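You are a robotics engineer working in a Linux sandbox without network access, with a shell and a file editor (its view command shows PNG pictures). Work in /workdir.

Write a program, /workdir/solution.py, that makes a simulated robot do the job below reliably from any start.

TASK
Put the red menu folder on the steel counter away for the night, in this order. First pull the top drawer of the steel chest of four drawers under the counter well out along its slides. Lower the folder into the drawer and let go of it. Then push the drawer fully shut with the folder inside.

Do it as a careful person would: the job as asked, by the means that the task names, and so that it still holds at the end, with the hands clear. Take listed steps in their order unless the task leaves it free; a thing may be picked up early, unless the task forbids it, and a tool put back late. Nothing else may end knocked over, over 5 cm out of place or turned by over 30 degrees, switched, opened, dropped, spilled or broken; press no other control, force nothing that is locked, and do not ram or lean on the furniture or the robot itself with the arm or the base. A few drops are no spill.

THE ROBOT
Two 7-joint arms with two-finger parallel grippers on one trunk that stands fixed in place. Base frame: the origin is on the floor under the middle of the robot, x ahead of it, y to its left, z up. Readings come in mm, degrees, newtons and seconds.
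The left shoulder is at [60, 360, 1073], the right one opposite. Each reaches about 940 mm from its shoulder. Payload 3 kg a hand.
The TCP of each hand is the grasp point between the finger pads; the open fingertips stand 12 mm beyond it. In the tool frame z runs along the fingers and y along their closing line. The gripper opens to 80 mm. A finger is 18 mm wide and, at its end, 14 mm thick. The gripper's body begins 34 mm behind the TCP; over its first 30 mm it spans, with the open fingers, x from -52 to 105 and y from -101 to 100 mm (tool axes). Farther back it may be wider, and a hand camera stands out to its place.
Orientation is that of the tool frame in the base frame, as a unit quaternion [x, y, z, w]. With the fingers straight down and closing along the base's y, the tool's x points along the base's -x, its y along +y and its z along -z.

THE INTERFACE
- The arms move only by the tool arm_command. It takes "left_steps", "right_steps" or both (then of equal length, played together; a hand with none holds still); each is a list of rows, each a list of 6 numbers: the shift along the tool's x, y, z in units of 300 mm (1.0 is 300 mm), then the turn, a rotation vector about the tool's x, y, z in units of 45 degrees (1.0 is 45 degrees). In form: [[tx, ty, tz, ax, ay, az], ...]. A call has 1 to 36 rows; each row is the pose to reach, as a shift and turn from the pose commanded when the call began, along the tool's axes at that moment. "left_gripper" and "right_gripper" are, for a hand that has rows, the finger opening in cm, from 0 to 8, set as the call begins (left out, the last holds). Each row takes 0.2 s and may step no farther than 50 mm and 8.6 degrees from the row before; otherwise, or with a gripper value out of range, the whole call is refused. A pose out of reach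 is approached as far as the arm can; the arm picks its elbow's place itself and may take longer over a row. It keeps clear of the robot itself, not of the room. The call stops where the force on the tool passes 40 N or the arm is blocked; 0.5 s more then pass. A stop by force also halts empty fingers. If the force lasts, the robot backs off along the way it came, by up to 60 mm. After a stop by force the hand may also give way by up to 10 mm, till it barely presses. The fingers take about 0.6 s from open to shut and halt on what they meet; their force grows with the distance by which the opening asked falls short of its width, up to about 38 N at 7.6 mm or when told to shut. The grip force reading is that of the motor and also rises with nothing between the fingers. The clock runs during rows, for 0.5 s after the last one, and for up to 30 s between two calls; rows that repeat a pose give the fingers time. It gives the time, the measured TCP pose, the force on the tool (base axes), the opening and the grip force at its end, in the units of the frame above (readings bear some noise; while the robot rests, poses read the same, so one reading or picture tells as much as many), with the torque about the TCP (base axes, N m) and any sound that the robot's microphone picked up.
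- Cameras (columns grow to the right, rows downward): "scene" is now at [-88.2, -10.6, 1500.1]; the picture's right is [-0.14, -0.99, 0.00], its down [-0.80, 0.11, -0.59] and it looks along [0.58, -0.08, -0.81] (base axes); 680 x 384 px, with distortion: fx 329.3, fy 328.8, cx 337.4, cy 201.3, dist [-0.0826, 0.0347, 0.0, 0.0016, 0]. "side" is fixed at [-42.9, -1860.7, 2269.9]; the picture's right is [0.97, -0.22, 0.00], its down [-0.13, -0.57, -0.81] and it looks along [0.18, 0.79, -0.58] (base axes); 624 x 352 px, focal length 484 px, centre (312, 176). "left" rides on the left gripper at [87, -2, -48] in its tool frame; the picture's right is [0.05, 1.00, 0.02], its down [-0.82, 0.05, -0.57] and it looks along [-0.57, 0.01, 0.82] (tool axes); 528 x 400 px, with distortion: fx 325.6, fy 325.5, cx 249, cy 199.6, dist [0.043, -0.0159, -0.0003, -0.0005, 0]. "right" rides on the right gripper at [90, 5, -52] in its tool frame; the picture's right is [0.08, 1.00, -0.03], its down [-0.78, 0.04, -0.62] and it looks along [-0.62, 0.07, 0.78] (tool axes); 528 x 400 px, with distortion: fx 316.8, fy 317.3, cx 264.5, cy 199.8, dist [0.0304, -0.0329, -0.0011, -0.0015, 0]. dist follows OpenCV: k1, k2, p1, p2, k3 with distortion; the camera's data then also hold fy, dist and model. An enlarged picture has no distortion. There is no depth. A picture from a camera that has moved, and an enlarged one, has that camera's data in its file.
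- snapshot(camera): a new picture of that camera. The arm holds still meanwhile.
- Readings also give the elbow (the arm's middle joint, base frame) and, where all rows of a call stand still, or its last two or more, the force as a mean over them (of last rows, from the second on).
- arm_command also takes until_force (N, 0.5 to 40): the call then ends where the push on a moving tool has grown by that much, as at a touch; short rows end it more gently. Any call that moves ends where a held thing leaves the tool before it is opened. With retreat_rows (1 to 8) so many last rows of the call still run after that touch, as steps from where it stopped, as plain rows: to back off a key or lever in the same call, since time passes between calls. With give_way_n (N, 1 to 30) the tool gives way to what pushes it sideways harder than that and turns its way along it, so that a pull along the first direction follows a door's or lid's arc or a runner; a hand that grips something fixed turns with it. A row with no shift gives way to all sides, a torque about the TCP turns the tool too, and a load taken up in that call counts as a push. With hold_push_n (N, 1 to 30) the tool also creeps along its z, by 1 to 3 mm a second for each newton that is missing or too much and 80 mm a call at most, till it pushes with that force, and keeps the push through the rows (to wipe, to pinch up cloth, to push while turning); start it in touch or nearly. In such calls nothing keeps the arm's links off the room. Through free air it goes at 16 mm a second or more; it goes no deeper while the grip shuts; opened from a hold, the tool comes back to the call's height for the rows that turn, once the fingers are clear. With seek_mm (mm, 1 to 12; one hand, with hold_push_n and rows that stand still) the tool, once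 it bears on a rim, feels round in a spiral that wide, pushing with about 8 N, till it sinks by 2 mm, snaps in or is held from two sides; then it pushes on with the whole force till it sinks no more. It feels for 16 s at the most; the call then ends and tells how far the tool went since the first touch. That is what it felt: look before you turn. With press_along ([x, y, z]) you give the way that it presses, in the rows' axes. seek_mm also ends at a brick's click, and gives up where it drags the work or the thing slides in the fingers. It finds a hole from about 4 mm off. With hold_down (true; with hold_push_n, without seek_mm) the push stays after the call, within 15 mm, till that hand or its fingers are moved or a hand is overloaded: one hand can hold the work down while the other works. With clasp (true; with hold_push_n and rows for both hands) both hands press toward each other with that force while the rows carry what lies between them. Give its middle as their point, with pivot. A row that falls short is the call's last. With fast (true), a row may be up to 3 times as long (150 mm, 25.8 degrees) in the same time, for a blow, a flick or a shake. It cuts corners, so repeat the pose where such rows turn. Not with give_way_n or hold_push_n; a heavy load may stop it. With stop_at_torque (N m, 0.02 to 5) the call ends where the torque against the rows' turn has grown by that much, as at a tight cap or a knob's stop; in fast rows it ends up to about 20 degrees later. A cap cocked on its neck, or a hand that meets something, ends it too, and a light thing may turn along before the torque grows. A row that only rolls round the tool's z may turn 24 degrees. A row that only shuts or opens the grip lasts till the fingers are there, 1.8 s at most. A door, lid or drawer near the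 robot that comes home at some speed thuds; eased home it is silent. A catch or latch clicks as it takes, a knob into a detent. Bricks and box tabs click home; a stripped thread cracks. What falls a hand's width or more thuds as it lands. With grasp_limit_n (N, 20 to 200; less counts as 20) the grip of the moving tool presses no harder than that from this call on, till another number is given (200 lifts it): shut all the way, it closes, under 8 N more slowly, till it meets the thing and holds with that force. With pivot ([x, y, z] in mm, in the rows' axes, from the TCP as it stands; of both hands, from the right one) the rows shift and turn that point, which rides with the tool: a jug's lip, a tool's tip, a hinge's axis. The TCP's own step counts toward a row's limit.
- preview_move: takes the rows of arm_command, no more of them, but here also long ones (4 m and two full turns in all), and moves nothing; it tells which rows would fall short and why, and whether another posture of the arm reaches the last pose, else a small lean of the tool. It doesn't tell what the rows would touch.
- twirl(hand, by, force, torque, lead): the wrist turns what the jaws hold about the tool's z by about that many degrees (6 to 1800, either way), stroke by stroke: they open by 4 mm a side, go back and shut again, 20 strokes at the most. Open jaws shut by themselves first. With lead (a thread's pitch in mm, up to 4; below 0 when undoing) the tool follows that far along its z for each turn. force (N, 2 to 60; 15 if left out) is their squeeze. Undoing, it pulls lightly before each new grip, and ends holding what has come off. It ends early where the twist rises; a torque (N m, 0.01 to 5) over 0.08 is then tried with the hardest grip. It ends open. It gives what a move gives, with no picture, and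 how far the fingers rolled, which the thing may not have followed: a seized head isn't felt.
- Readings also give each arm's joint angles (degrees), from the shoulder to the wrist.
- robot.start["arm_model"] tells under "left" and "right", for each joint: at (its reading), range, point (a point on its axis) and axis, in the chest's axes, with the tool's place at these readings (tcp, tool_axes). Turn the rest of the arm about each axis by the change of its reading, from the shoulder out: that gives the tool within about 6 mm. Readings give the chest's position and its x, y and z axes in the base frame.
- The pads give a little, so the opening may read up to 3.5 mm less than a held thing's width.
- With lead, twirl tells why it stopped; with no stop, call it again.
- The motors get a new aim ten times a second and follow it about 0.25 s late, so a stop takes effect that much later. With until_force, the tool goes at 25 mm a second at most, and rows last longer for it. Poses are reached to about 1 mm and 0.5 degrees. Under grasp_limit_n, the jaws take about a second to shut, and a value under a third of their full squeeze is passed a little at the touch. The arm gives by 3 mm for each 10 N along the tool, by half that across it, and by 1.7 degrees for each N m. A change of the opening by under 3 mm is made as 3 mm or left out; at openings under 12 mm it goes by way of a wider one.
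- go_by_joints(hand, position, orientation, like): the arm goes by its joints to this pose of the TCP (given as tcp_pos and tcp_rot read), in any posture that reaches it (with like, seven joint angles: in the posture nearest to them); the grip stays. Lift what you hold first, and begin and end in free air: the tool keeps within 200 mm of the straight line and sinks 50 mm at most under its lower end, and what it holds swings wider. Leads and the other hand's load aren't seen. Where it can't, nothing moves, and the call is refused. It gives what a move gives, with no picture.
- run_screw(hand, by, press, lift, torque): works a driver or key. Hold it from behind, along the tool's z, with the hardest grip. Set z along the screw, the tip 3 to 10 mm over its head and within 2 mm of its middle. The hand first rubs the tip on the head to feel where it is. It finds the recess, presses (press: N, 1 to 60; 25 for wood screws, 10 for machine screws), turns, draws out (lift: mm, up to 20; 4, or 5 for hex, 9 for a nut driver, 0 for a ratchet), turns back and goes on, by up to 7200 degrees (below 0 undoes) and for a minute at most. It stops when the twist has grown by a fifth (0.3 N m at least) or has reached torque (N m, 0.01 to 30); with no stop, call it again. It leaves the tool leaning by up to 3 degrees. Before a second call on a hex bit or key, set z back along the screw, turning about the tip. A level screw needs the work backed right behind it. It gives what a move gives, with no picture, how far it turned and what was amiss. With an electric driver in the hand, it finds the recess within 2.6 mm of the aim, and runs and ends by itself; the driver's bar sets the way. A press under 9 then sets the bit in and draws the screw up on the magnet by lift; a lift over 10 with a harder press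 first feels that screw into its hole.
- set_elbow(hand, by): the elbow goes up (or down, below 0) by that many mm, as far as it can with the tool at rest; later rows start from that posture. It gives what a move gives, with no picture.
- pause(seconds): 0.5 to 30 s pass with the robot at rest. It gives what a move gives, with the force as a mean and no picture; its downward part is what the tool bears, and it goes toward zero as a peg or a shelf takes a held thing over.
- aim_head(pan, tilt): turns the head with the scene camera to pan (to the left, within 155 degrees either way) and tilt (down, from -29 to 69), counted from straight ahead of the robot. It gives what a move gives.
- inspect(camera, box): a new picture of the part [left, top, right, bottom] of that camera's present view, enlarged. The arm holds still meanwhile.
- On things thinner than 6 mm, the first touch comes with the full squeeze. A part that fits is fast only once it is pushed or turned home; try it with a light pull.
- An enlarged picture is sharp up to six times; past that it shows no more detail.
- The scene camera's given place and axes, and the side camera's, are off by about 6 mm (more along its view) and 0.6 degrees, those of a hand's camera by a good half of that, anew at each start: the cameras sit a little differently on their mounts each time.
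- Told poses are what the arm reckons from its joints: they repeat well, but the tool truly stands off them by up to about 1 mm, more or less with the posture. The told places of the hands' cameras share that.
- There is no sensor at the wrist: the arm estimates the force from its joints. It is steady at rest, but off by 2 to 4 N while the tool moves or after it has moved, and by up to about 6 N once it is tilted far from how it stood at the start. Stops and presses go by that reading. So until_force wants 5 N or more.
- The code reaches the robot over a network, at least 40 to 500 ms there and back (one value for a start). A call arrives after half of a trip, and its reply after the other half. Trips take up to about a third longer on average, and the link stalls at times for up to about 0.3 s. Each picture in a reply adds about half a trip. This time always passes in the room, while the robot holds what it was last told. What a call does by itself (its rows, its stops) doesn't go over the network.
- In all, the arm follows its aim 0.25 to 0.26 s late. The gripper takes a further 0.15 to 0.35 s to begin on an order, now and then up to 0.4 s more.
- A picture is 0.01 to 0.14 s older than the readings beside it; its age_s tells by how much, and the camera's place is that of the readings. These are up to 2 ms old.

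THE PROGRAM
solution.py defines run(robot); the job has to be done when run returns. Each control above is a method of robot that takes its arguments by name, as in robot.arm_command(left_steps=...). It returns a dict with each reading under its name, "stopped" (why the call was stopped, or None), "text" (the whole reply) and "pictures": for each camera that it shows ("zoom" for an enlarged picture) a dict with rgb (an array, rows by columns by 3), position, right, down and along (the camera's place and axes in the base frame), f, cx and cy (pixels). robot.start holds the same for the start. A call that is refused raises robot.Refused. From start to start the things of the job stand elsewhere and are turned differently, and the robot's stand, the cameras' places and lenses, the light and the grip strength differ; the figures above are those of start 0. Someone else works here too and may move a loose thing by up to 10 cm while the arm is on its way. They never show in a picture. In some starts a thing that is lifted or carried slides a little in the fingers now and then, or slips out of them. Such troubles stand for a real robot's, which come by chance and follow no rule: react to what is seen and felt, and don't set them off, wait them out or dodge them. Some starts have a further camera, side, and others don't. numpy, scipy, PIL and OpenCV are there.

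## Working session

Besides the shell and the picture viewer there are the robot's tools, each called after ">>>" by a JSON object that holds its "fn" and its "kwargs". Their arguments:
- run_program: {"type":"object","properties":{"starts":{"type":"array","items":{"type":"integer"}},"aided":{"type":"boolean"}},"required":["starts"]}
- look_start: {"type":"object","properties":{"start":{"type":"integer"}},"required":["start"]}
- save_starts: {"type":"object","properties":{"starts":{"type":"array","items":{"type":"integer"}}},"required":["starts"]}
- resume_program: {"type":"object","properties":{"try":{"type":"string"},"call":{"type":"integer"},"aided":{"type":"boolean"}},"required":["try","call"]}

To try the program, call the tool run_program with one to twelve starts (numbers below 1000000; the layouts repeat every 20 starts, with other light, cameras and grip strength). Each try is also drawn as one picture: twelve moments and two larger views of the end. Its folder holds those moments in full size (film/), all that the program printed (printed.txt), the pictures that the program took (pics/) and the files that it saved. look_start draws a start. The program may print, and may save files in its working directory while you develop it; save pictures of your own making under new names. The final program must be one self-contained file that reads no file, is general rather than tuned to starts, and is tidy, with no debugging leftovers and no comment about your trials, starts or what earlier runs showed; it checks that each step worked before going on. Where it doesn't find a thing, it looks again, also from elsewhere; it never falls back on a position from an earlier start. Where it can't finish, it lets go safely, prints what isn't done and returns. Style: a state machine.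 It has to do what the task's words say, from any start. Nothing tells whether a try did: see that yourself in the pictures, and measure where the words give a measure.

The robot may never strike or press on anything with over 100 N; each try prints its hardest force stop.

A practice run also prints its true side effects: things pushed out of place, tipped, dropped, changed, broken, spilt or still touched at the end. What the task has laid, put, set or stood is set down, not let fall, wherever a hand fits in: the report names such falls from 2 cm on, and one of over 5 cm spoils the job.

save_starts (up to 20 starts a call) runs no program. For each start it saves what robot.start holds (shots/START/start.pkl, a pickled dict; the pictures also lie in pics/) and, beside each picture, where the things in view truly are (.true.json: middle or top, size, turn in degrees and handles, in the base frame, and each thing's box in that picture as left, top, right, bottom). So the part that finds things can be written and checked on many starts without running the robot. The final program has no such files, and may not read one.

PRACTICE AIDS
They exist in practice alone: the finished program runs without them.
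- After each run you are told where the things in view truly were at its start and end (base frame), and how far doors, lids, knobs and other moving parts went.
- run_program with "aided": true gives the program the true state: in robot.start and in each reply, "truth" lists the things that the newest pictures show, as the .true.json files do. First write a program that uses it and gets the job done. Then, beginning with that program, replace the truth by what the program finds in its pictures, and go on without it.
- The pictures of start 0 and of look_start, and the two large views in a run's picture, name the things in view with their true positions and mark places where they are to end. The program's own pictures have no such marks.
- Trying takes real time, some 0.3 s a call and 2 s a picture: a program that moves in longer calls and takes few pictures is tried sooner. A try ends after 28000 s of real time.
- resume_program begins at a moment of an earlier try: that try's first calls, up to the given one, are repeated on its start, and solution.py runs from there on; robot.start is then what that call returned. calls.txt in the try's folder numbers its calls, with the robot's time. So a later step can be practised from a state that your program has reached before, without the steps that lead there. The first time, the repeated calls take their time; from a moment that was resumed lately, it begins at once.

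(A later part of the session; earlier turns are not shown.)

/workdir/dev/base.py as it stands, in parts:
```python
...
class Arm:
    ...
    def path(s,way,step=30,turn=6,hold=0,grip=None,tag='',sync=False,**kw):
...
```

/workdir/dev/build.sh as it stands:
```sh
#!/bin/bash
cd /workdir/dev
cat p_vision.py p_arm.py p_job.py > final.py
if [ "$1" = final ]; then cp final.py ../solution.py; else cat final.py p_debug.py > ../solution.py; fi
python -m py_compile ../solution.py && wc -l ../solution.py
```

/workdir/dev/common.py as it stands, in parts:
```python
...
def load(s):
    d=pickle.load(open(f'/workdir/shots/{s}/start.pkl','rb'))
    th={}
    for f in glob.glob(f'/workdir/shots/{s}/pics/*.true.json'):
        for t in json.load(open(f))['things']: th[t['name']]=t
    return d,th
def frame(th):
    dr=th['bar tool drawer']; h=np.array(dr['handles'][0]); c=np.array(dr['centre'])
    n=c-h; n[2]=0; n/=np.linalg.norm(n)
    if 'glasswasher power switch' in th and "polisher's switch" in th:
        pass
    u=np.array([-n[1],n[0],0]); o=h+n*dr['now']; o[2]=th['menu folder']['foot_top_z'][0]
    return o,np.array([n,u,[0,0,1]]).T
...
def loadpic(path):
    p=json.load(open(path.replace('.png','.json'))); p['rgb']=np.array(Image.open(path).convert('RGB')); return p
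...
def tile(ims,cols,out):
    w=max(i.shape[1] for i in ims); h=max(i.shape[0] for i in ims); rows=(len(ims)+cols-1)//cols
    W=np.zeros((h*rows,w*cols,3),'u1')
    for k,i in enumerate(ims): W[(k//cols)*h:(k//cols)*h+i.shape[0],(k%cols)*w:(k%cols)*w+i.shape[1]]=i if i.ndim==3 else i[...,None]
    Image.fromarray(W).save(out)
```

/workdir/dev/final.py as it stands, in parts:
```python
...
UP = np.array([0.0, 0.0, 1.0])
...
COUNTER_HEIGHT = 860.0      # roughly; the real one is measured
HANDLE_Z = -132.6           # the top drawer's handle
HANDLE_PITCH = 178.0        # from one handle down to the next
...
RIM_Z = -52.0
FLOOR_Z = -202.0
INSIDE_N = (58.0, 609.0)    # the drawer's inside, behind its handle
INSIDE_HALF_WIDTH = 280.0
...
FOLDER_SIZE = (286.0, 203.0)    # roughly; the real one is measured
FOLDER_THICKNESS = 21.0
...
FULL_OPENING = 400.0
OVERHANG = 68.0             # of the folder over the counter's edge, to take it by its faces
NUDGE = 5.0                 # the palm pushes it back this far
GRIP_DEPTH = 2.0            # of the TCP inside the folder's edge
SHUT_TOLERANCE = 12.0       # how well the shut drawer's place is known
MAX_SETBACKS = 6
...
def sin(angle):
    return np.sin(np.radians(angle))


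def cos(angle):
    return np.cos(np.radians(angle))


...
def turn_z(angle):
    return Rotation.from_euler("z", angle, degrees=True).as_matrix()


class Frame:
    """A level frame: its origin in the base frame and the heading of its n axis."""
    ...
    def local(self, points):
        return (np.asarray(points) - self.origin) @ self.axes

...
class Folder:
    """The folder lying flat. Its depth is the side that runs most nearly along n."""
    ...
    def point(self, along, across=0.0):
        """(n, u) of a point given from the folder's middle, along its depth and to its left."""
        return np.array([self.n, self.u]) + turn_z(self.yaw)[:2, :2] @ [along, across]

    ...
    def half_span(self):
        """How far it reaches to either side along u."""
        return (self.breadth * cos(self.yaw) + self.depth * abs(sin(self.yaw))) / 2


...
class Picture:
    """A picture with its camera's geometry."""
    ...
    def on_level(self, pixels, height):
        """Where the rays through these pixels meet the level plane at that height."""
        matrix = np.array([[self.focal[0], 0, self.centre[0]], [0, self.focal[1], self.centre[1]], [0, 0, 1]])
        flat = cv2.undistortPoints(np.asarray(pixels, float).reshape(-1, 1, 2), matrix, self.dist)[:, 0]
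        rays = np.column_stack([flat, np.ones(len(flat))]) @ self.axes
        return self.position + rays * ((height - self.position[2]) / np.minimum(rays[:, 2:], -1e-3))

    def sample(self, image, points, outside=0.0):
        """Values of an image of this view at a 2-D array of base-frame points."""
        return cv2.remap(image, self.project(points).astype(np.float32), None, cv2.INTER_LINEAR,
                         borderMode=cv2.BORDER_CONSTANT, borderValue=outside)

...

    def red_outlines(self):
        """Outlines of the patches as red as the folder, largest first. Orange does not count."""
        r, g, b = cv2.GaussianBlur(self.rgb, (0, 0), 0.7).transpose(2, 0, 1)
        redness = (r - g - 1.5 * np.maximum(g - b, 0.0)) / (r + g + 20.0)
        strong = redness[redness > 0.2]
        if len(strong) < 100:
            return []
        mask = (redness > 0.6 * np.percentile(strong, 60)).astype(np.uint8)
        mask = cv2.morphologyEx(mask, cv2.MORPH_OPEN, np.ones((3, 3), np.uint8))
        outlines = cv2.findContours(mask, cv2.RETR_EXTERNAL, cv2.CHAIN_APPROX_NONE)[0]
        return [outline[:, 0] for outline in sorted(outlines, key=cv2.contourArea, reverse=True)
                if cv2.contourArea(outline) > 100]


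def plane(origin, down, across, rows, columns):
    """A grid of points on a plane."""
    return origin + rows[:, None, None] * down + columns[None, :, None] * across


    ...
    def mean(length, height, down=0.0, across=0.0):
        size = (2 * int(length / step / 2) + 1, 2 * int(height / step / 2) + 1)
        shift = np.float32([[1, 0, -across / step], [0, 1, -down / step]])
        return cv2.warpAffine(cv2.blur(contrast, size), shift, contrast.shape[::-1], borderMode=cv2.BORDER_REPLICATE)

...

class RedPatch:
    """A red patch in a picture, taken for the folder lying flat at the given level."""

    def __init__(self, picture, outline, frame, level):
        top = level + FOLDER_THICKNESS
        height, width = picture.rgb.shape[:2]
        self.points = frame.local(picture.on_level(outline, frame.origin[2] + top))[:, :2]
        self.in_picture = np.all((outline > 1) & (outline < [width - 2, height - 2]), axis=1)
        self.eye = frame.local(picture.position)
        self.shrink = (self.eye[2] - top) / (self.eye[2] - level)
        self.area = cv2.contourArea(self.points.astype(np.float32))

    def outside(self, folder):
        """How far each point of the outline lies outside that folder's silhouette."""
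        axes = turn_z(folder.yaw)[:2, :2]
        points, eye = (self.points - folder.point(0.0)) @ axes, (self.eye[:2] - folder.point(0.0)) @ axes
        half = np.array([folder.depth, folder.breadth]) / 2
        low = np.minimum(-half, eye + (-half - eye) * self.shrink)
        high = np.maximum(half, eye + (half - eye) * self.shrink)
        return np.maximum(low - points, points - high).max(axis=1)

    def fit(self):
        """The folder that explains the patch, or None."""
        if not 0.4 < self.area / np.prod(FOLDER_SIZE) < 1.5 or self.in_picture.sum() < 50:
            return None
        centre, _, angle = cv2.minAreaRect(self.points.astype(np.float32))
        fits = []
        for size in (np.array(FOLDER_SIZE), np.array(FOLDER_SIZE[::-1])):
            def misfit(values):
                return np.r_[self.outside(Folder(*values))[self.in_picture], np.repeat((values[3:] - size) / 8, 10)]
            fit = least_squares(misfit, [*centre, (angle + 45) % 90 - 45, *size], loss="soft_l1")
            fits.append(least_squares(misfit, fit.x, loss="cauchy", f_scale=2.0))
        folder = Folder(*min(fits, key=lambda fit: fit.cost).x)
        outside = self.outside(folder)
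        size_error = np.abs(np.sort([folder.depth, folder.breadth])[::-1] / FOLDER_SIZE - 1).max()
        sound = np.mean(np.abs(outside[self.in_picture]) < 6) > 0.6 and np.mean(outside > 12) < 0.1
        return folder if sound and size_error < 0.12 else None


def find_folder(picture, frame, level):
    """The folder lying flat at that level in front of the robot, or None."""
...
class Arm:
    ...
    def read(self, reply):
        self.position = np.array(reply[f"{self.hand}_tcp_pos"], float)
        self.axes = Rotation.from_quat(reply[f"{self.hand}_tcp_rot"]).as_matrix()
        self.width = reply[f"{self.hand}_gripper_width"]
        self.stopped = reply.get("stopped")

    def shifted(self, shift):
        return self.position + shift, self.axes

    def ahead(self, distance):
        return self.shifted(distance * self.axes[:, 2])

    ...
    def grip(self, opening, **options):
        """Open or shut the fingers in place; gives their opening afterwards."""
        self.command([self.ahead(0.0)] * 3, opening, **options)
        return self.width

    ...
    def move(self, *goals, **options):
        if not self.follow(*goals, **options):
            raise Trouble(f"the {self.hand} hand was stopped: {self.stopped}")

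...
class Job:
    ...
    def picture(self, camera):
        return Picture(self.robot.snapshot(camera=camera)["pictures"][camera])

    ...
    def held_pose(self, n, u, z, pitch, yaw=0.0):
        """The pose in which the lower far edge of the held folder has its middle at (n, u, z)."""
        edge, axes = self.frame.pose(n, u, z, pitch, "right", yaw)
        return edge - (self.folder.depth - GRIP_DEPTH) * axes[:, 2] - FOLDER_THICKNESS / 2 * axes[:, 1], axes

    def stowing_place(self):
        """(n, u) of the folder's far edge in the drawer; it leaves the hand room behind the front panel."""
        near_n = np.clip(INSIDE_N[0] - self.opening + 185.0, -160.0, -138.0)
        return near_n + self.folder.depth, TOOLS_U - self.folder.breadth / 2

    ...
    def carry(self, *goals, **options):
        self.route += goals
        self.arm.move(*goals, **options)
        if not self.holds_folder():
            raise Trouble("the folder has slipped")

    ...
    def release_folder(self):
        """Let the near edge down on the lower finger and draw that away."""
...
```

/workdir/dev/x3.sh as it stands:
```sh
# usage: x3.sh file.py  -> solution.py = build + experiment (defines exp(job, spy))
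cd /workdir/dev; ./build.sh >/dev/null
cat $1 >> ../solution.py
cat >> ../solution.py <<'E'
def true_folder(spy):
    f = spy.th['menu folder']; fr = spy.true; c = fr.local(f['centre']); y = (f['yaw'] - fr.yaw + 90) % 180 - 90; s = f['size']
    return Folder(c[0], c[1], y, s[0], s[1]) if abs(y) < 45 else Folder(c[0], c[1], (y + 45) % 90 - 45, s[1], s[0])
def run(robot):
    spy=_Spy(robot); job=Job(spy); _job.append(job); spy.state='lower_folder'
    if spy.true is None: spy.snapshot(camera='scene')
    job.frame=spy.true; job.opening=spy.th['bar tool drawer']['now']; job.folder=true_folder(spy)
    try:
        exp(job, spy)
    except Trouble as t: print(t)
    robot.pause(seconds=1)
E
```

```bash
cd /workdir; for s in 43 35 22; do echo "== $s"; grep -B3 -A6 "STATE lower_folder" runs/035_start$s/log.txt | sed -e 's/(right hand).*pose is n//' | cut -c1-250; done; grep -h "passed its limit" runs/035*/log.txt runs/032*/log.txt | cut -c1-200; grep -h "=> frame err" runs/03[25]*/log.txt | awk 'NR%3==2' | cut -c1-60
```

```text
== 43
   57 t121 R  9 [ -27.  -140.5   10.1] pitch -0 F [-0.1  1.6  1.6] w 60.0 g 0.0 q [  40   33  -12  130 -155   71   89] {'until_force': 10.0}   | in tool [-1. -0. 67.] tilt 0 foot 0 D400.2
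   58 t123 R  4 [ -58.3 -139.3   10.4] pitch -0 F [1.  1.8 0.5] w 60.0 g 0.1 q [  42   30  -13  136 -154   74   89]    | in tool [ 0.  0. 99.] tilt 0 foot 0 D400.2
   59 t125 R  3 [ -58.5 -139.4   10.4] pitch 0 F [0.9 1.5 1.4] w 20.8 g 37.1 q [  42   30  -13  136 -154   74   89] {'right_gripper': 0.0}   | in tool [ 0. -1. 99.] tilt 1 foot -1 D400.2
STATE lower_folder
   60 t129 R 18 [-138.8  -73.7  -54.5] pitch 37 F [-0.6  0.5 -0.5] w 14.0 g 0.1 q [  41   26   -7  132 -141   32   76]    | in tool [ -2.  57. 150.] tilt 1 foot -203 D399.5
STATE give_up
   61 t131 R  3 [-139.2  -74.1  -55.4] pitch 37 F [-0.5  0.3 -0.6] w 44.4 g 0.0 q [  41   26   -7  132 -141   32   76] {'right_gripper': 4.4}   
   62 t132 R  6 [-183.5  -74.4  -21.8] pitch 37 F [-0.6  0.8 -1.2] w 44.4 g 0.2 q [  43   17   -7  141 -137   33   73]    
   63 t135 R  8 [-183.5  -74.5  199.6] pitch 37 F [0.8 0.1 0.2] w 44.4 g 0.0 q [ 42 -16 -11 147 -96  22  20]    
   64 go_by_joints   folder [ -50.3  -71.4 -191.6] yaw -2 tilt 0 size [284.0, 203.0, 21.0] drawer 399.9
== 35
   41 t78 R  9 [ -27.  -148.6    9.9] pitch 0 F [-0.5 -1.5 -1. ] w 60.1 g 0.0 q [  29   40   -3  113 -144   67   76] {'until_force': 10.0}   | in tool [  4.  -2. 108.] tilt 0 foot 0 D398.3
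   42 t80 R  4 [ -58.6 -146.2   11.2] pitch 0 F [ 1.6 -0.4  0.8] w 60.1 g 0.1 q [  30   38   -2  119 -142   70   77]    | in tool [  6.  -0. 140.] tilt 0 foot 0 D398.3
   43 t82 R  3 [ -58.5 -146.5   11.2] pitch 0 F [ 1.5 -0.9  1.9] w 21.3 g 28.0 q [  30   38   -2  119 -142   70   77] {'right_gripper': 0.0}   | in tool [  4.  -1. 140.] tilt 0 foot 0 D398.3
STATE lower_folder
   44 t87 R 23 [-139.2  -51.3  -25.9] pitch 31 F [-0.7  0.2  0.1] w 0.0 g 21.5 q [  34   34    2  115 -118   39   57]  row 23   | in tool [  9.  92. 167.] tilt 0 foot -203 D394.3
STATE give_up
   45 t89 R  8 [-139.   -52.1  200.9] pitch 31 F [ 1.4 -2.6 -0.6] w 0.0 g 22.5 q [ 31   8   2 120 -92  33  24]    
   46 go_by_joints   folder [ -43.8  -61.1 -191.6] yaw 0 tilt 0 size [284.0, 209.0, 21.0] drawer 394.3
== 22
   41 t84 R  9 [ -20.9 -142.1    9.4] pitch 0 F [-2.8 -1.5 -1.6] w 60.0 g 0.1 q [  26   29   -3  135 -152   75   84] {'until_force': 10.0}   | in tool [ -2.  -1. 111.] tilt 0 foot -1 D398.5
   42 t86 R  4 [ -53.1 -138.6    9. ] pitch 0 F [-0.1 -1.2 -0.1] w 60.0 g 0.0 q [  28   27   -2  140 -151   78   85]    | in tool [  0.  -2. 143.] tilt 0 foot -1 D398.5
   43 t88 R  3 [ -53.3 -138.9    9. ] pitch 0 F [ 1.  -1.7 -0.4] w 20.4 g 43.7 q [  28   27   -2  140 -151   78   85] {'right_gripper': 0.0}   | in tool [  0.  -2. 143.] tilt 0 foot -1 D398.5
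STATE lower_folder
   44 t93 R 23 [-138.1  -44.2  -30.3] pitch 32 F [-0.9 -2.2 -1.5] w 20.4 g 44.1 q [  28   20    7  138 -134   43   70]    | in tool [  1.  -2. 142.] tilt 31 foot -189 D398.5
   45 t96 R  9 [-117.7  -45.3  -66.2] pitch 26 F [-2.3  0.2 -1.6] w 20.4 g 44.0 q [  29   29    6  135 -139   52   75] {'until_force': 15.0}   | in tool [  1.  -1. 143.] tilt 26 foot -203 D398.4
STATE release_folder
   46 t98 R  3 [-116.9  -45.5  -66. ] pitch 27 F [-1.7 -0.4 -1. ] w 79.9 g 0.0 q [  28   29    6  135 -139   52   75] {'right_gripper': 8.0}   | in tool [  1.  14. 143.] tilt 21 foot -203 D398.4
   47 t103 R 22 [-120.5  -45.9 -160.7] pitch 60 F [-0.7 -0.9  1.5] w 79.7 g 0.0 q [  24   43    1  117 -121   15   52]    | in tool [  1. -88.  88.] tilt 0 foot -203 D398.5
   48 t106 R 11 [-150.9  -45.4 -160.7] pitch 60 F [0.7 0.3 0.7] w 79.7 g 0.0 q [  24   40    3  122 -124   18   56]    | in tool [   1. -115.  103.] tilt 0 foot -203 D398.5
   64 t147 R 23 [  -0.9   -5.2 -132.9] pitch 8 F [-0.2  1.   1.3] w 11.8 g 26.6 q [  46   56  -11  108 -140   63   86] {'until_force': 25.0} row 17 (right hand): the force on the tool passed its limit
   31 t62 R 14 [ 102.5 -152.3   37.2] pitch 75 F [-1.   0.9 -0.2] w 79.8 g 0.1 q [  14   57    3   60  -12   50 -146] {'until_force': 6.0} row 10 (right hand): the force on the tool passed its limit a
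   40 t75 R 14 [ 107.7 -150.5   36.9] pitch 75 F [0.6 1.3 0.4] w 79.8 g 0.1 q [  10   59    9   58  -17   51 -151] {'until_force': 6.0} row 9 (right hand): the force on the tool passed its limit at 40
  => frame err [ 0.8 -0.3 -0.4] yaw err -0.25 opening 0.0
  => frame err [ 0.1 -3.4  1. ] yaw err 0.15 opening 76.9971
  => frame err [ 1.2 -3.5  1.3] yaw err 0.08 opening 0.0
  => frame err [ 2.6  0.1 -1.4] yaw err 0.12 opening 31.5296
  => frame err [-3.4  1.5  4.4] yaw err -0.11 opening 26.507
  => frame err [  4.7 -17.4   0.6] yaw err 0.13 opening 65.6
  => frame err [ 1.9 -4.9 -0.8] yaw err -0.14 opening 0.0
  => frame err [ 0.5 -6.5  3.7] yaw err -0.49 opening 0.0
  => frame err [4.8 1.8 2.8] yaw err 0.56 opening 25.7658817
  => frame err [-1.1 -2.4  0.4] yaw err 0.94 opening 0.0
  => frame err [0.6 4.9 2. ] yaw err -0.02 opening 29.508312
  => frame err [ 0.5 -1.3  1.6] yaw err -0.18 opening 28.228
```

```bash
cd /workdir/dev; ls ../runs/005_start0/pics ../runs/007_start0/pics | grep right.png | tr '\n' ' '; python - <<'E'
import glob
from common import *
fs=sorted(glob.glob('/workdir/runs/005_start0/pics/*right.png'))[-4:-1]+sorted(glob.glob('/workdir/runs/007_start0/pics/*right.png'))[-4:-1]
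tile([np.array(Image.open(f).convert('RGB')) for f in fs],3,'/tmp/v.png')
E
```

```text
ls: cannot access '../runs/005_start0/pics': No such file or directory
ls: cannot access '../runs/007_start0/pics': No such file or directory
Traceback (most recent call last):
  File "<stdin>", line 4, in <module>
  File "/workdir/dev/common.py", line 48, in tile
    w=max(i.shape[1] for i in ims); h=max(i.shape[0] for i in ims); rows=(len(ims)+cols-1)//cols
ValueError: max() iterable argument is empty
```

View /tmp/v.png

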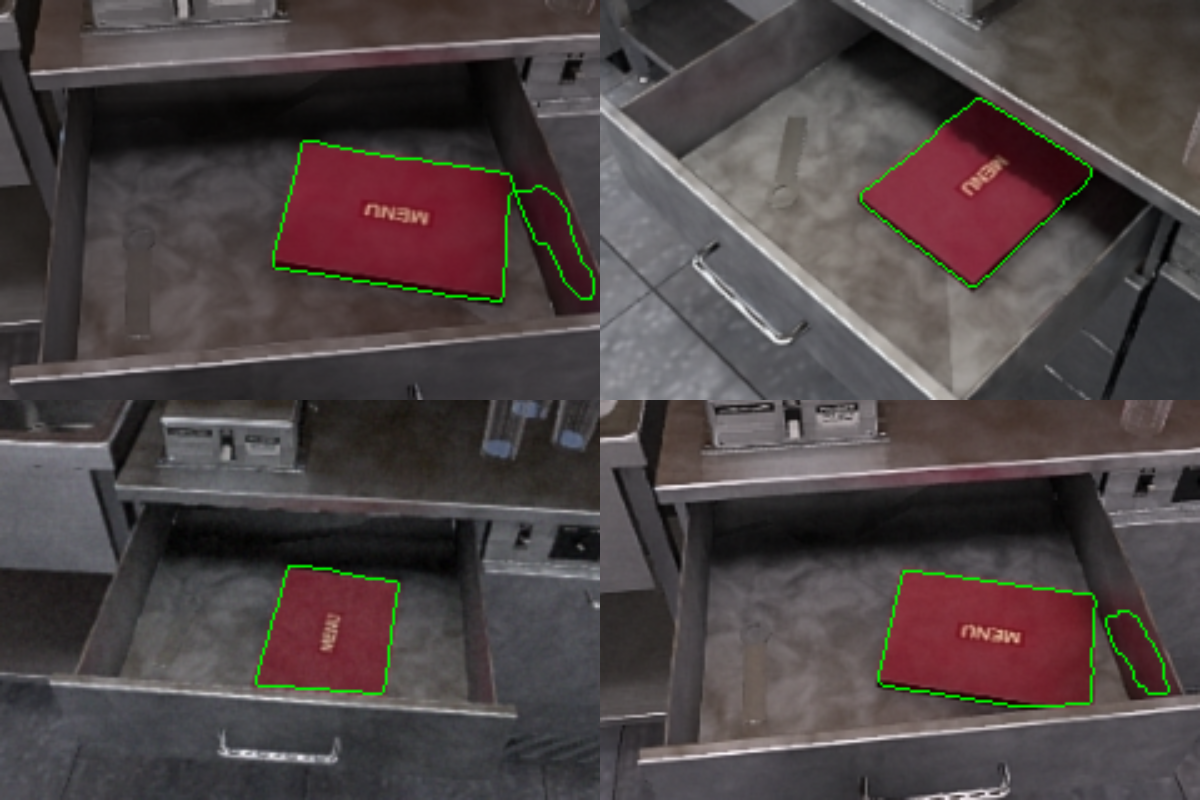

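```bash
cd /workdir/dev; grep -A7 "STATE take_folder" ../runs/035_start40/log.txt | cut -c1-60; cat > /tmp/e.py <<'E'
def exp(job, spy):
    global GRIP_DEPTH
    arm=job.arm; f=folder=job.folder; frame=job.frame; self=job
    GRIP_DEPTH=32.5
    arm.move(arm.ahead(-2.0)); arm.grip(0); job.route=[arm.ahead(0.)]; spy.snapshot(camera='right')
    far_n, far_u = folder.point(folder.depth / 2)
    edge_u = far_u - (far_n - 35.0) * np.tan(np.radians(folder.yaw))
    stow_n, stow_u = self.stowing_place()
    self.carry(self.arm.shifted(12.0 * UP),
                   self.held_pose((far_n + 35) / 2, (far_u + edge_u) / 2, 12, 14, folder.yaw),
                   self.held_pose(35, edge_u, 12, 30, folder.yaw),
                   self.held_pose(-32, stow_u, 10, 40),
                   self.held_pose(-32, stow_u, -90, 45),
                   self.held_pose(20, stow_u, FLOOR_Z + 15, 50), step=30.0)
    self.carry(self.held_pose(20, stow_u, FLOOR_Z, 50), step=5.0, until_force=15.0)
    spy.snapshot(camera='right')
    arm.grip(28)
    for i in range(3):
        arm.move(arm.ahead(-10.0), step=4.0); spy.snapshot(camera='right')
    GRIP_DEPTH=2.5
    arm.grip(0); spy.snapshot(camera='right')
    self.carry(self.held_pose(25, stow_u, FLOOR_Z + 15, 50), self.held_pose(stow_n - 30, stow_u, FLOOR_Z + 15, 31), step=25.)
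    self.carry(self.held_pose(stow_n, stow_u, FLOOR_Z + 8, 27), self.held_pose(stow_n, stow_u, FLOOR_Z, 27), step=5.0, until_force=15.0)
    self.release_folder()
E
./x3.sh /tmp/e.py
```

```text
STATE take_folder
   37 t75 R  4 [ -94.5 -102.7  270. ] pitch 70 F [2.1 2.  0.
   38 go_by_joints   folder [  87.3 -102.4   11.4] yaw 0 til
   39 snapshot {'camera': 'right'}  folder [  87.3 -102.4   
   40 t83 R  8 [ -90.2 -101.7   11.1] pitch -0 F [-0.1  3.2 
   41 t86 R  9 [ -21.9 -102.6   10.8] pitch -0 F [-1.6  1.7 
   42 t88 R  4 [ -53.4 -101.8   10.7] pitch -0 F [2.  2.8 1.
   43 t90 R  3 [ -53.2 -101.8   11. ] pitch 0 F [0.  2.9 0.3
```

>>> {"fn": "resume_program", "kwargs": {"try": "035_start40", "call": 41, "aided": true}}

```text
start 40: the program ran to its end; ended at 127 s after 23 calls; force stops 0; side effects: none; picture: runs/036_start40/film.png
truly, at the start (base frame, mm): bar tool drawer middle [827.0, 85.0, 704.0], slid to 26.9 (shut 0.0, open 484.0); menu folder middle [761.0, -19.0, 871.0], turned 5.0 degrees; highball glass middle [736.0, -253.0, 933.0], turned -79.0 degrees; tumbler middle [820.0, -296.0, 913.0], turned 130.0 degrees; polisher's switch middle [667.0, 203.0, 903.0], turned to -0.0 degrees (shut 0.0, open 50.0); polishing brush middle [792.0, 213.0, 1034.0], turned to 0.0 degrees (shut 0.0, open 360.0); beer glass middle [762.0, -413.0, 935.0], turned 77.0 degrees; glasswasher power switch middle [698.0, -304.0, 767.0], turned to 50.0 degrees (shut 0.0, open 50.0); glasswasher programme dial middle [711.0, -404.0, 760.0], turned to -0.0 degrees (shut 0.0, open 90.0); orange middle [805.0, -548.0, 895.0], turned 104.0 degrees
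truly, at the end (base frame, mm): bar tool drawer middle [460.0, 55.0, 704.0], slid to 395.6 (shut 0.0, open 484.0); menu folder middle [638.0, 28.0, 668.0], turned 5.0 degrees; bar tool drawer top [572.0, 65.0, 658.0], turned -85.0 degrees
truly, parts that move: bar tool drawer slides from 0 (shut) to 484 (open) mm: 26.9 at the start, 26.8 to 395.7 on the way, 395.6 at the end; polisher's switch turns from 0 (shut) to 50 (open) degrees: -0 at the start, -0 to -0 on the way, -0 at the end; polishing brush turns from 0 (shut) to 360 (open) degrees: 0 at the start, 0 to 0 on the way, 0 at the end; glasswasher power switch turns from 0 (shut) to 50 (open) degrees: 50 at the start, 50 to 50 on the way, 50 at the end; glasswasher programme dial turns from 0 (shut) to 90 (open) degrees: -0 at the start, -0 to -0 on the way, -0 at the end; coaster drawer slides from 0 (shut) to 484 (open) mm: 0 at the start, 0 to 0 on the way, 0 at the end; lid of the olive well turns from 0 (shut) to 95 (open) degrees: -0 at the start, -0 to -0 on the way, -0 at the end; lid of the cherry well turns from 0 (shut) to 95 (open) degrees: -0 at the start, -0 to -0 on the way, -0 at the end
```

```bash
cd /workdir; R=runs/$(ls runs | tail -1); cat $R/log.txt | sed -e 's/q \[[^]]*\]//' | cut -c1-200; cd dev; python - <<E
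import glob
from common import *
fs=sorted(glob.glob('/workdir/$R/pics/*right.png'))[-6:]
tile([np.array(Image.open(f).convert('RGB')) for f in fs],3,'/tmp/v2.png')
E
```

```text
    1 t87 R  1 [ -23.1 -102.    10.5] pitch -0 F [-0.   2.2 -1.3] w 60.1 g 0.1     | in tool [  2.  -1. 117.] tilt 0 foot 0 D395.7
    2 t89 R  3 [ -23.  -101.9   10.7] pitch -0 F [ 0.1  2.2 -1.3] w 20.7 g 21.9  {'right_gripper': 0.0}   | in tool [  2.  -0. 117.] tilt 0 foot 0 D395.7
    3 snapshot {'camera': 'right'}  folder [  93.7 -102.4   11.4] yaw 0 tilt 0 size [299.0, 200.0, 20.0] drawer 395.7
    4 t94 R 19 [-142.9  -40.1   24.5] pitch 50 F [-0.2  2.  -1.9] w 20.3 g 21.9     | in tool [  2.   1. 117.] tilt 50 foot -189 D395.7
    5 t96 R  4 [-143.8  -39.2    8.6] pitch 50 F [1.2 3.7 0. ] w 20.3 g 21.8  {'until_force': 15.0}   | in tool [  2.   1. 116.] tilt 50 foot -202 D395.6
    6 snapshot {'camera': 'right'}  folder [-69.  -42.2 -80.6] yaw -1 tilt 50 size [299.0, 200.0, 20.0] drawer 395.6 opener [-151.  213.] -90
    7 t98 R  3 [-143.7  -39.3    8.5] pitch 50 F [0.9 3.7 0.7] w 28.5 g 0.0  {'right_gripper': 2.8}   | in tool [  3.   3. 117.] tilt 49 foot -202 D395.6
    8 t99 R  3 [-150.5  -39.6   15.8] pitch 50 F [ 0.5  2.9 -0.8] w 28.5 g 0.1     | in tool [  2.   2. 127.] tilt 49 foot -202 D395.6
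    9 snapshot {'camera': 'right'}  folder [-70.  -42.1 -82.6] yaw -1 tilt 49 size [299.0, 200.0, 20.0] drawer 395.6 opener [-151.  213.] -90
   10 t101 R  3 [-156.8  -40.    23.6] pitch 50 F [ 1.8  2.5 -1.1] w 28.5 g 0.5     | in tool [  2.   2. 137.] tilt 49 foot -202 D395.6
   11 snapshot {'camera': 'right'}  folder [-70.  -42.1 -82.6] yaw -1 tilt 49 size [299.0, 200.0, 20.0] drawer 395.6 opener [-151.  213.] -90
   12 t103 R  3 [-163.   -39.5   32.1] pitch 50 F [ 2.4  2.2 -2.9] w 28.5 g 0.5     | in tool [  2.   3. 148.] tilt 49 foot -202 D395.6
   13 snapshot {'camera': 'right'}  folder [-70.  -42.1 -82.6] yaw -1 tilt 49 size [299.0, 200.0, 20.0] drawer 395.6 opener [-151.  213.] -90
   14 t105 R  3 [-163.1  -39.6   32. ] pitch 50 F [ 1.7  1.6 -1.8] w 20.3 g 22.1  {'right_gripper': 0.0}   | in tool [  2.   1. 147.] tilt 50 foot -202 D395.6
   15 snapshot {'camera': 'right'}  folder [-68.  -42.3 -80.6] yaw -1 tilt 50 size [299.0, 200.0, 20.0] drawer 395.6 opener [-151.  213.] -90
   16 t107 R  5 [-132.6  -40.1  -25.6] pitch 32 F [ 1.5  3.3 -1.4] w 20.3 g 21.6     | in tool [  2.   1. 148.] tilt 32 foot -195 D395.6
   17 t110 R  9 [-112.3  -39.5  -57.7] pitch 26 F [1.6 2.8 0.7] w 20.3 g 21.7  {'until_force': 15.0}   | in tool [  2.   2. 147.] tilt 27 foot -202 D395.6
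STATE release_folder
   18 t112 R  3 [-112.2  -40.3  -58.1] pitch 26 F [ 1.3  2.8 -0.7] w 80.0 g 0.1  {'right_gripper': 8.0}   | in tool [  2.  17. 146.] tilt 21 foot -202 D395.6
   19 t117 R 23 [-117.5  -39.3 -159.7] pitch 60 F [1.8 1.1 1.7] w 80.0 g 0.1     | in tool [  2. -91.  89.] tilt 0 foot -202 D395.6
   20 t120 R 11 [-147.3  -39.7 -159.6] pitch 60 F [1.9 1.8 1. ] w 80.0 g 0.1     | in tool [   1. -117.  105.] tilt 0 foot -202 D395.6
   21 t122 R  8 [-147.6  -38.9   89.7] pitch 70 F [1.3 0.8 0.1] w 80.0 g 0.1     | in tool [  0. -50. 317.] tilt 0 foot -202 D395.6
   22 go_by_joints   folder [   6.3  -41.2 -191.6] yaw 0 tilt 0 size [299.0, 200.0, 20.0] drawer 395.6
```

View /tmp/v2.png

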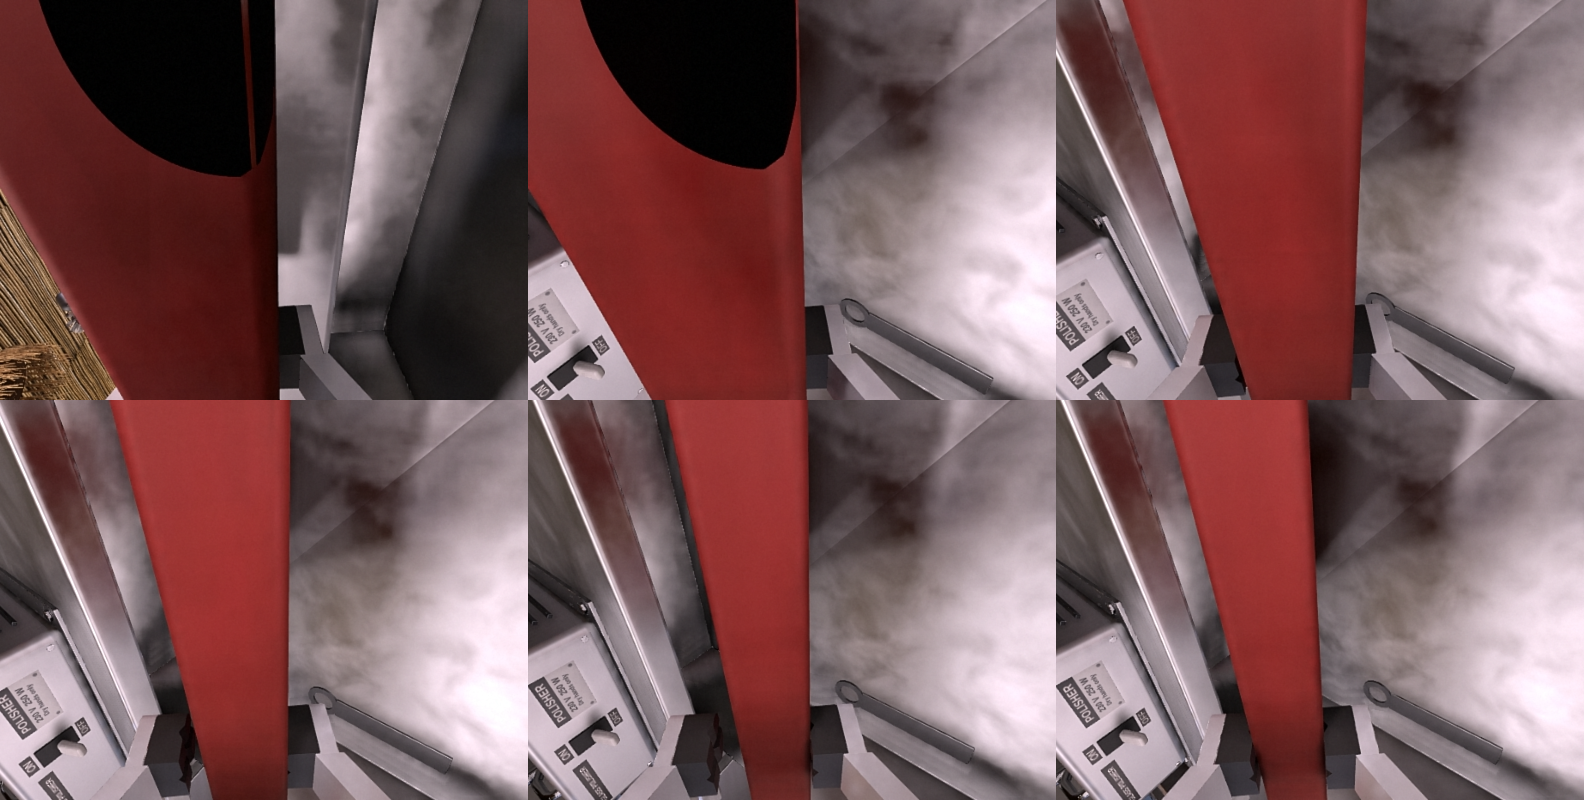

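```bash
cd /workdir/dev; python - <<'E'
v=open('p_vision.py').read()
a=v.index('OVERHANG = 68.0'); b=v.index('SHUT_TOLERANCE')
v=v[:a]+'''OVERHANG = 64.0             # of the folder over the counter's edge, to take it by its faces
DEEP_GRIP = 30.0            # the TCP lies this far inside the folder's edge for carrying
EDGE_GRIP = 2.0             # and this far for laying it down
'''+v[b:]
a=v.index('    def red_outlines(self):'); b=v.index('def plane(')
v=v[:a]+'''    def red_mask(self):
        """What is as red as the folder. Orange does not count."""
        r, g, b = cv2.GaussianBlur(self.rgb, (0, 0), 0.7).transpose(2, 0, 1)
        redness = (r - g - 1.5 * np.maximum(g - b, 0.0)) / (r + g + 20.0)
        strong = redness[redness > 0.2]
        least = 0.6 * np.percentile(strong, 60) if len(strong) >= 100 else np.inf
        return cv2.morphologyEx((redness > least).astype(np.uint8), cv2.MORPH_OPEN, np.ones((3, 3), np.uint8))

    def red_outlines(self):
        """Outlines of the red patches, largest first."""
        outlines = cv2.findContours(self.red_mask(), cv2.RETR_EXTERNAL, cv2.CHAIN_APPROX_NONE)[0]
        return [outline[:, 0] for outline in sorted(outlines, key=cv2.contourArea, reverse=True)
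                if cv2.contourArea(outline) > 100]


'''+v[b:]
a=v.index('class RedPatch:')
v=v[:a]+'''class RedPatch:
    """A red patch in a picture, taken for the folder lying flat at the given level."""

    def __init__(self, picture, outline, frame, level):
        self.top = level + FOLDER_THICKNESS
        height, width = picture.rgb.shape[:2]
        self.points = frame.local(picture.on_level(outline, frame.origin[2] + self.top))[:, :2]
        self.true_edge = np.all((outline > 1) & (outline < [width - 2, height - 2]), axis=1)
        self.eye = frame.local(picture.position)
        self.shrink = (self.eye[2] - self.top) / (self.eye[2] - level)
        self.area = cv2.contourArea(self.points.astype(np.float32))

    def sight_at(self, z):
        """(n, u) where the lines of sight to the outline pass that height."""
        return (self.eye[:2] + (self.points - self.eye[:2]) * (self.eye[2] - z) / (self.eye[2] - self.top)).T

    def keep_to_drawer(self, opening, margin=18.0):
        """Leave out the reflections on the side walls, and mark where the front panel or the counter
        cuts the view. Gives False if the patch shows in front of those two."""
        rim_n, rim_u = self.sight_at(RIM_Z)
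        view = np.minimum(rim_n + opening - INSIDE_N[0], -self.sight_at(-COUNTER_THICKNESS)[0])
        on_floor = np.abs(self.points[:, 1]) < INSIDE_HALF_WIDTH - margin
        self.true_edge &= (view > margin) & (np.abs(rim_u) < INSIDE_HALF_WIDTH - margin)
        self.points, self.true_edge = self.points[on_floor], self.true_edge[on_floor]
        return np.mean(view < -1.5 * margin) < 0.1

    def outside(self, folder):
        """How far each point of the outline lies outside that folder's silhouette."""
        axes = turn_z(folder.yaw)[:2, :2]
        points, eye = (self.points - folder.point(0.0)) @ axes, (self.eye[:2] - folder.point(0.0)) @ axes
        half = np.array([folder.depth, folder.breadth]) / 2
        low = np.minimum(-half, eye + (-half - eye) * self.shrink)
        high = np.maximum(half, eye + (half - eye) * self.shrink)
        return np.maximum(low - points, points - high).max(axis=1)

    def fit(self):
        """The folder that explains the patch, or None."""
        if not 0.4 < self.area / np.prod(FOLDER_SIZE) < 1.6 or self.true_edge.sum() < 50:
            return None
        centre, _, angle = cv2.minAreaRect(self.points.astype(np.float32))
        fits = []
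        for size in (np.array(FOLDER_SIZE), np.array(FOLDER_SIZE[::-1])):
            def misfit(values):
                return np.r_[self.outside(Folder(*values))[self.true_edge], np.repeat((values[3:] - size) / 8, 10)]
            fit = least_squares(misfit, [*centre, (angle + 45) % 90 - 45, *size], loss="soft_l1")
            fits.append(least_squares(misfit, fit.x, loss="cauchy", f_scale=2.0))
        folder = Folder(*min(fits, key=lambda fit: fit.cost).x)
        outside = self.outside(folder)
        size_error = np.abs(np.sort([folder.depth, folder.breadth])[::-1] / FOLDER_SIZE - 1).max()
        sound = np.mean(np.abs(outside[self.true_edge]) < 6) > 0.6 and np.mean(outside > 12) < 0.1
        return folder if sound and size_error < 0.12 else None


def folder_on_counter(picture, frame):
    """The folder lying flat on the counter, or None."""
    for outline in picture.red_outlines()[:3]:
        folder = RedPatch(picture, outline, frame, 0.0).fit()
        if folder and -10 < folder.n < 450 and abs(folder.u) < 600:
            return folder
    return None


def lies_in_drawer(picture, frame, opening):
    """Whether the folder lies flat on the floor of the open drawer."""
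    for outline in picture.red_outlines()[:3]:
        patch = RedPatch(picture, outline, frame, FLOOR_Z)
        folder = patch.keep_to_drawer(opening) and patch.fit()
        if folder and abs(folder.u) + folder.half_span() < INSIDE_HALF_WIDTH + 25:
            return True
    return False


def still_there(picture, frame, folder):
    """Whether what shows of the folder on the counter fits the place where it was seen before."""
    outlines = picture.red_outlines()
    if not outlines:
        return False
    patch = RedPatch(picture, outlines[0], frame, 0.0)
    outside = patch.outside(folder)
    return np.mean(outside > 10) < 0.05 and np.mean(np.abs(outside[patch.true_edge]) < 6) > 0.5


def grip_depth(picture, position, axes, thickness):
    """How far inside the folder's edge the TCP lies, or None. The hand's camera sees that edge
    as a band, whose width tells its distance."""
    mask = picture.red_mask().astype(np.float32)
    slopes = np.linspace(-0.7, 0.7, 561)
    points = []
    for angle in range(44, 65, 2):
        ray = cos(angle) * axes[:, 2] - sin(angle) * axes[:, 0]
        red = picture.sample(mask, picture.position + ray + slopes[None, :, None] * axes[:, 1])[0] > 0.5
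        ends = np.flatnonzero(np.diff(np.r_[False, red, False]))
        width = np.max(ends[1::2] - ends[::2], initial=0) * (slopes[1] - slopes[0])
        if width < 0.1:
            return None
        points.append((picture.position + ray * thickness / width - position) @ axes)
    return -np.median(np.array(points)[:, 2])
'''
v=v.replace('''HANDLE_Z = -132.6 ''','''COUNTER_THICKNESS = 40.0
HANDLE_Z = -132.6 ''')
open('p_vision.py','w').write(v)
E
./build.sh; cat > /tmp/v.py <<'E'
import sys,glob,json; sys.path.insert(0,'/workdir/dev')
from final import *
from common import load,frame as tf,loadpic,tile
for s,r,op in ((3,'032_start3',400),(9,'032_start9',350),(15,'032_start15',400),(23,'032_start23',400),(2,'032_start2',400),(17,'032_start17',400),(6,'035_start6',400),(22,'035_start22',400)):
    d,th=load(s); o,F=tf(th); fr=Frame(o,np.degrees(np.arctan2(F[1,0],F[0,0])))
    print(r,[lies_in_drawer(Picture(loadpic(f)),fr,op) for f in sorted(glob.glob(f'/workdir/runs/{r}/pics/*scene.png'))[2:7]])
d,th=load(0); p0=d['pictures']['right']; A=Rotation.from_quat(d['right_tcp_rot']).as_matrix(); p0=Picture(p0)
off=(p0.position-d['right_tcp_pos'])@A; C=p0.axes@A; print(off)
f0=loadpic('/workdir/runs/035_start40/pics/000_right.png'); p0=Picture(f0); off=(p0.position-d['right_tcp_pos'])@A; C=p0.axes@A; print(off)
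for f in sorted(glob.glob('/workdir/runs/036_start40/pics/*right.png'))[-6:]:
    p=Picture(loadpic(f)); ax=p.axes.T@C; print(grip_depth(p,p.position-ax@off,ax,20.3))
E
python /tmp/v.py
```

```text
915 ../solution.py
032_start3 [False, True, True, True]
032_start9 [False, True, True, True, True]
032_start15 [False, True, True, True, True]
032_start23 [False, True]
032_start2 [False, False, False, False, False]
032_start17 [False, True]
035_start6 [False, True]
035_start22 [False, True]
[ 90.2   4.8 -51.8]
[ 44.9  30.6 -38.4]
18.72084174230504
18.670725344641383
8.644729244194936
-1.6017935277588258
-12.27175369399133
-11.78193390728344
```

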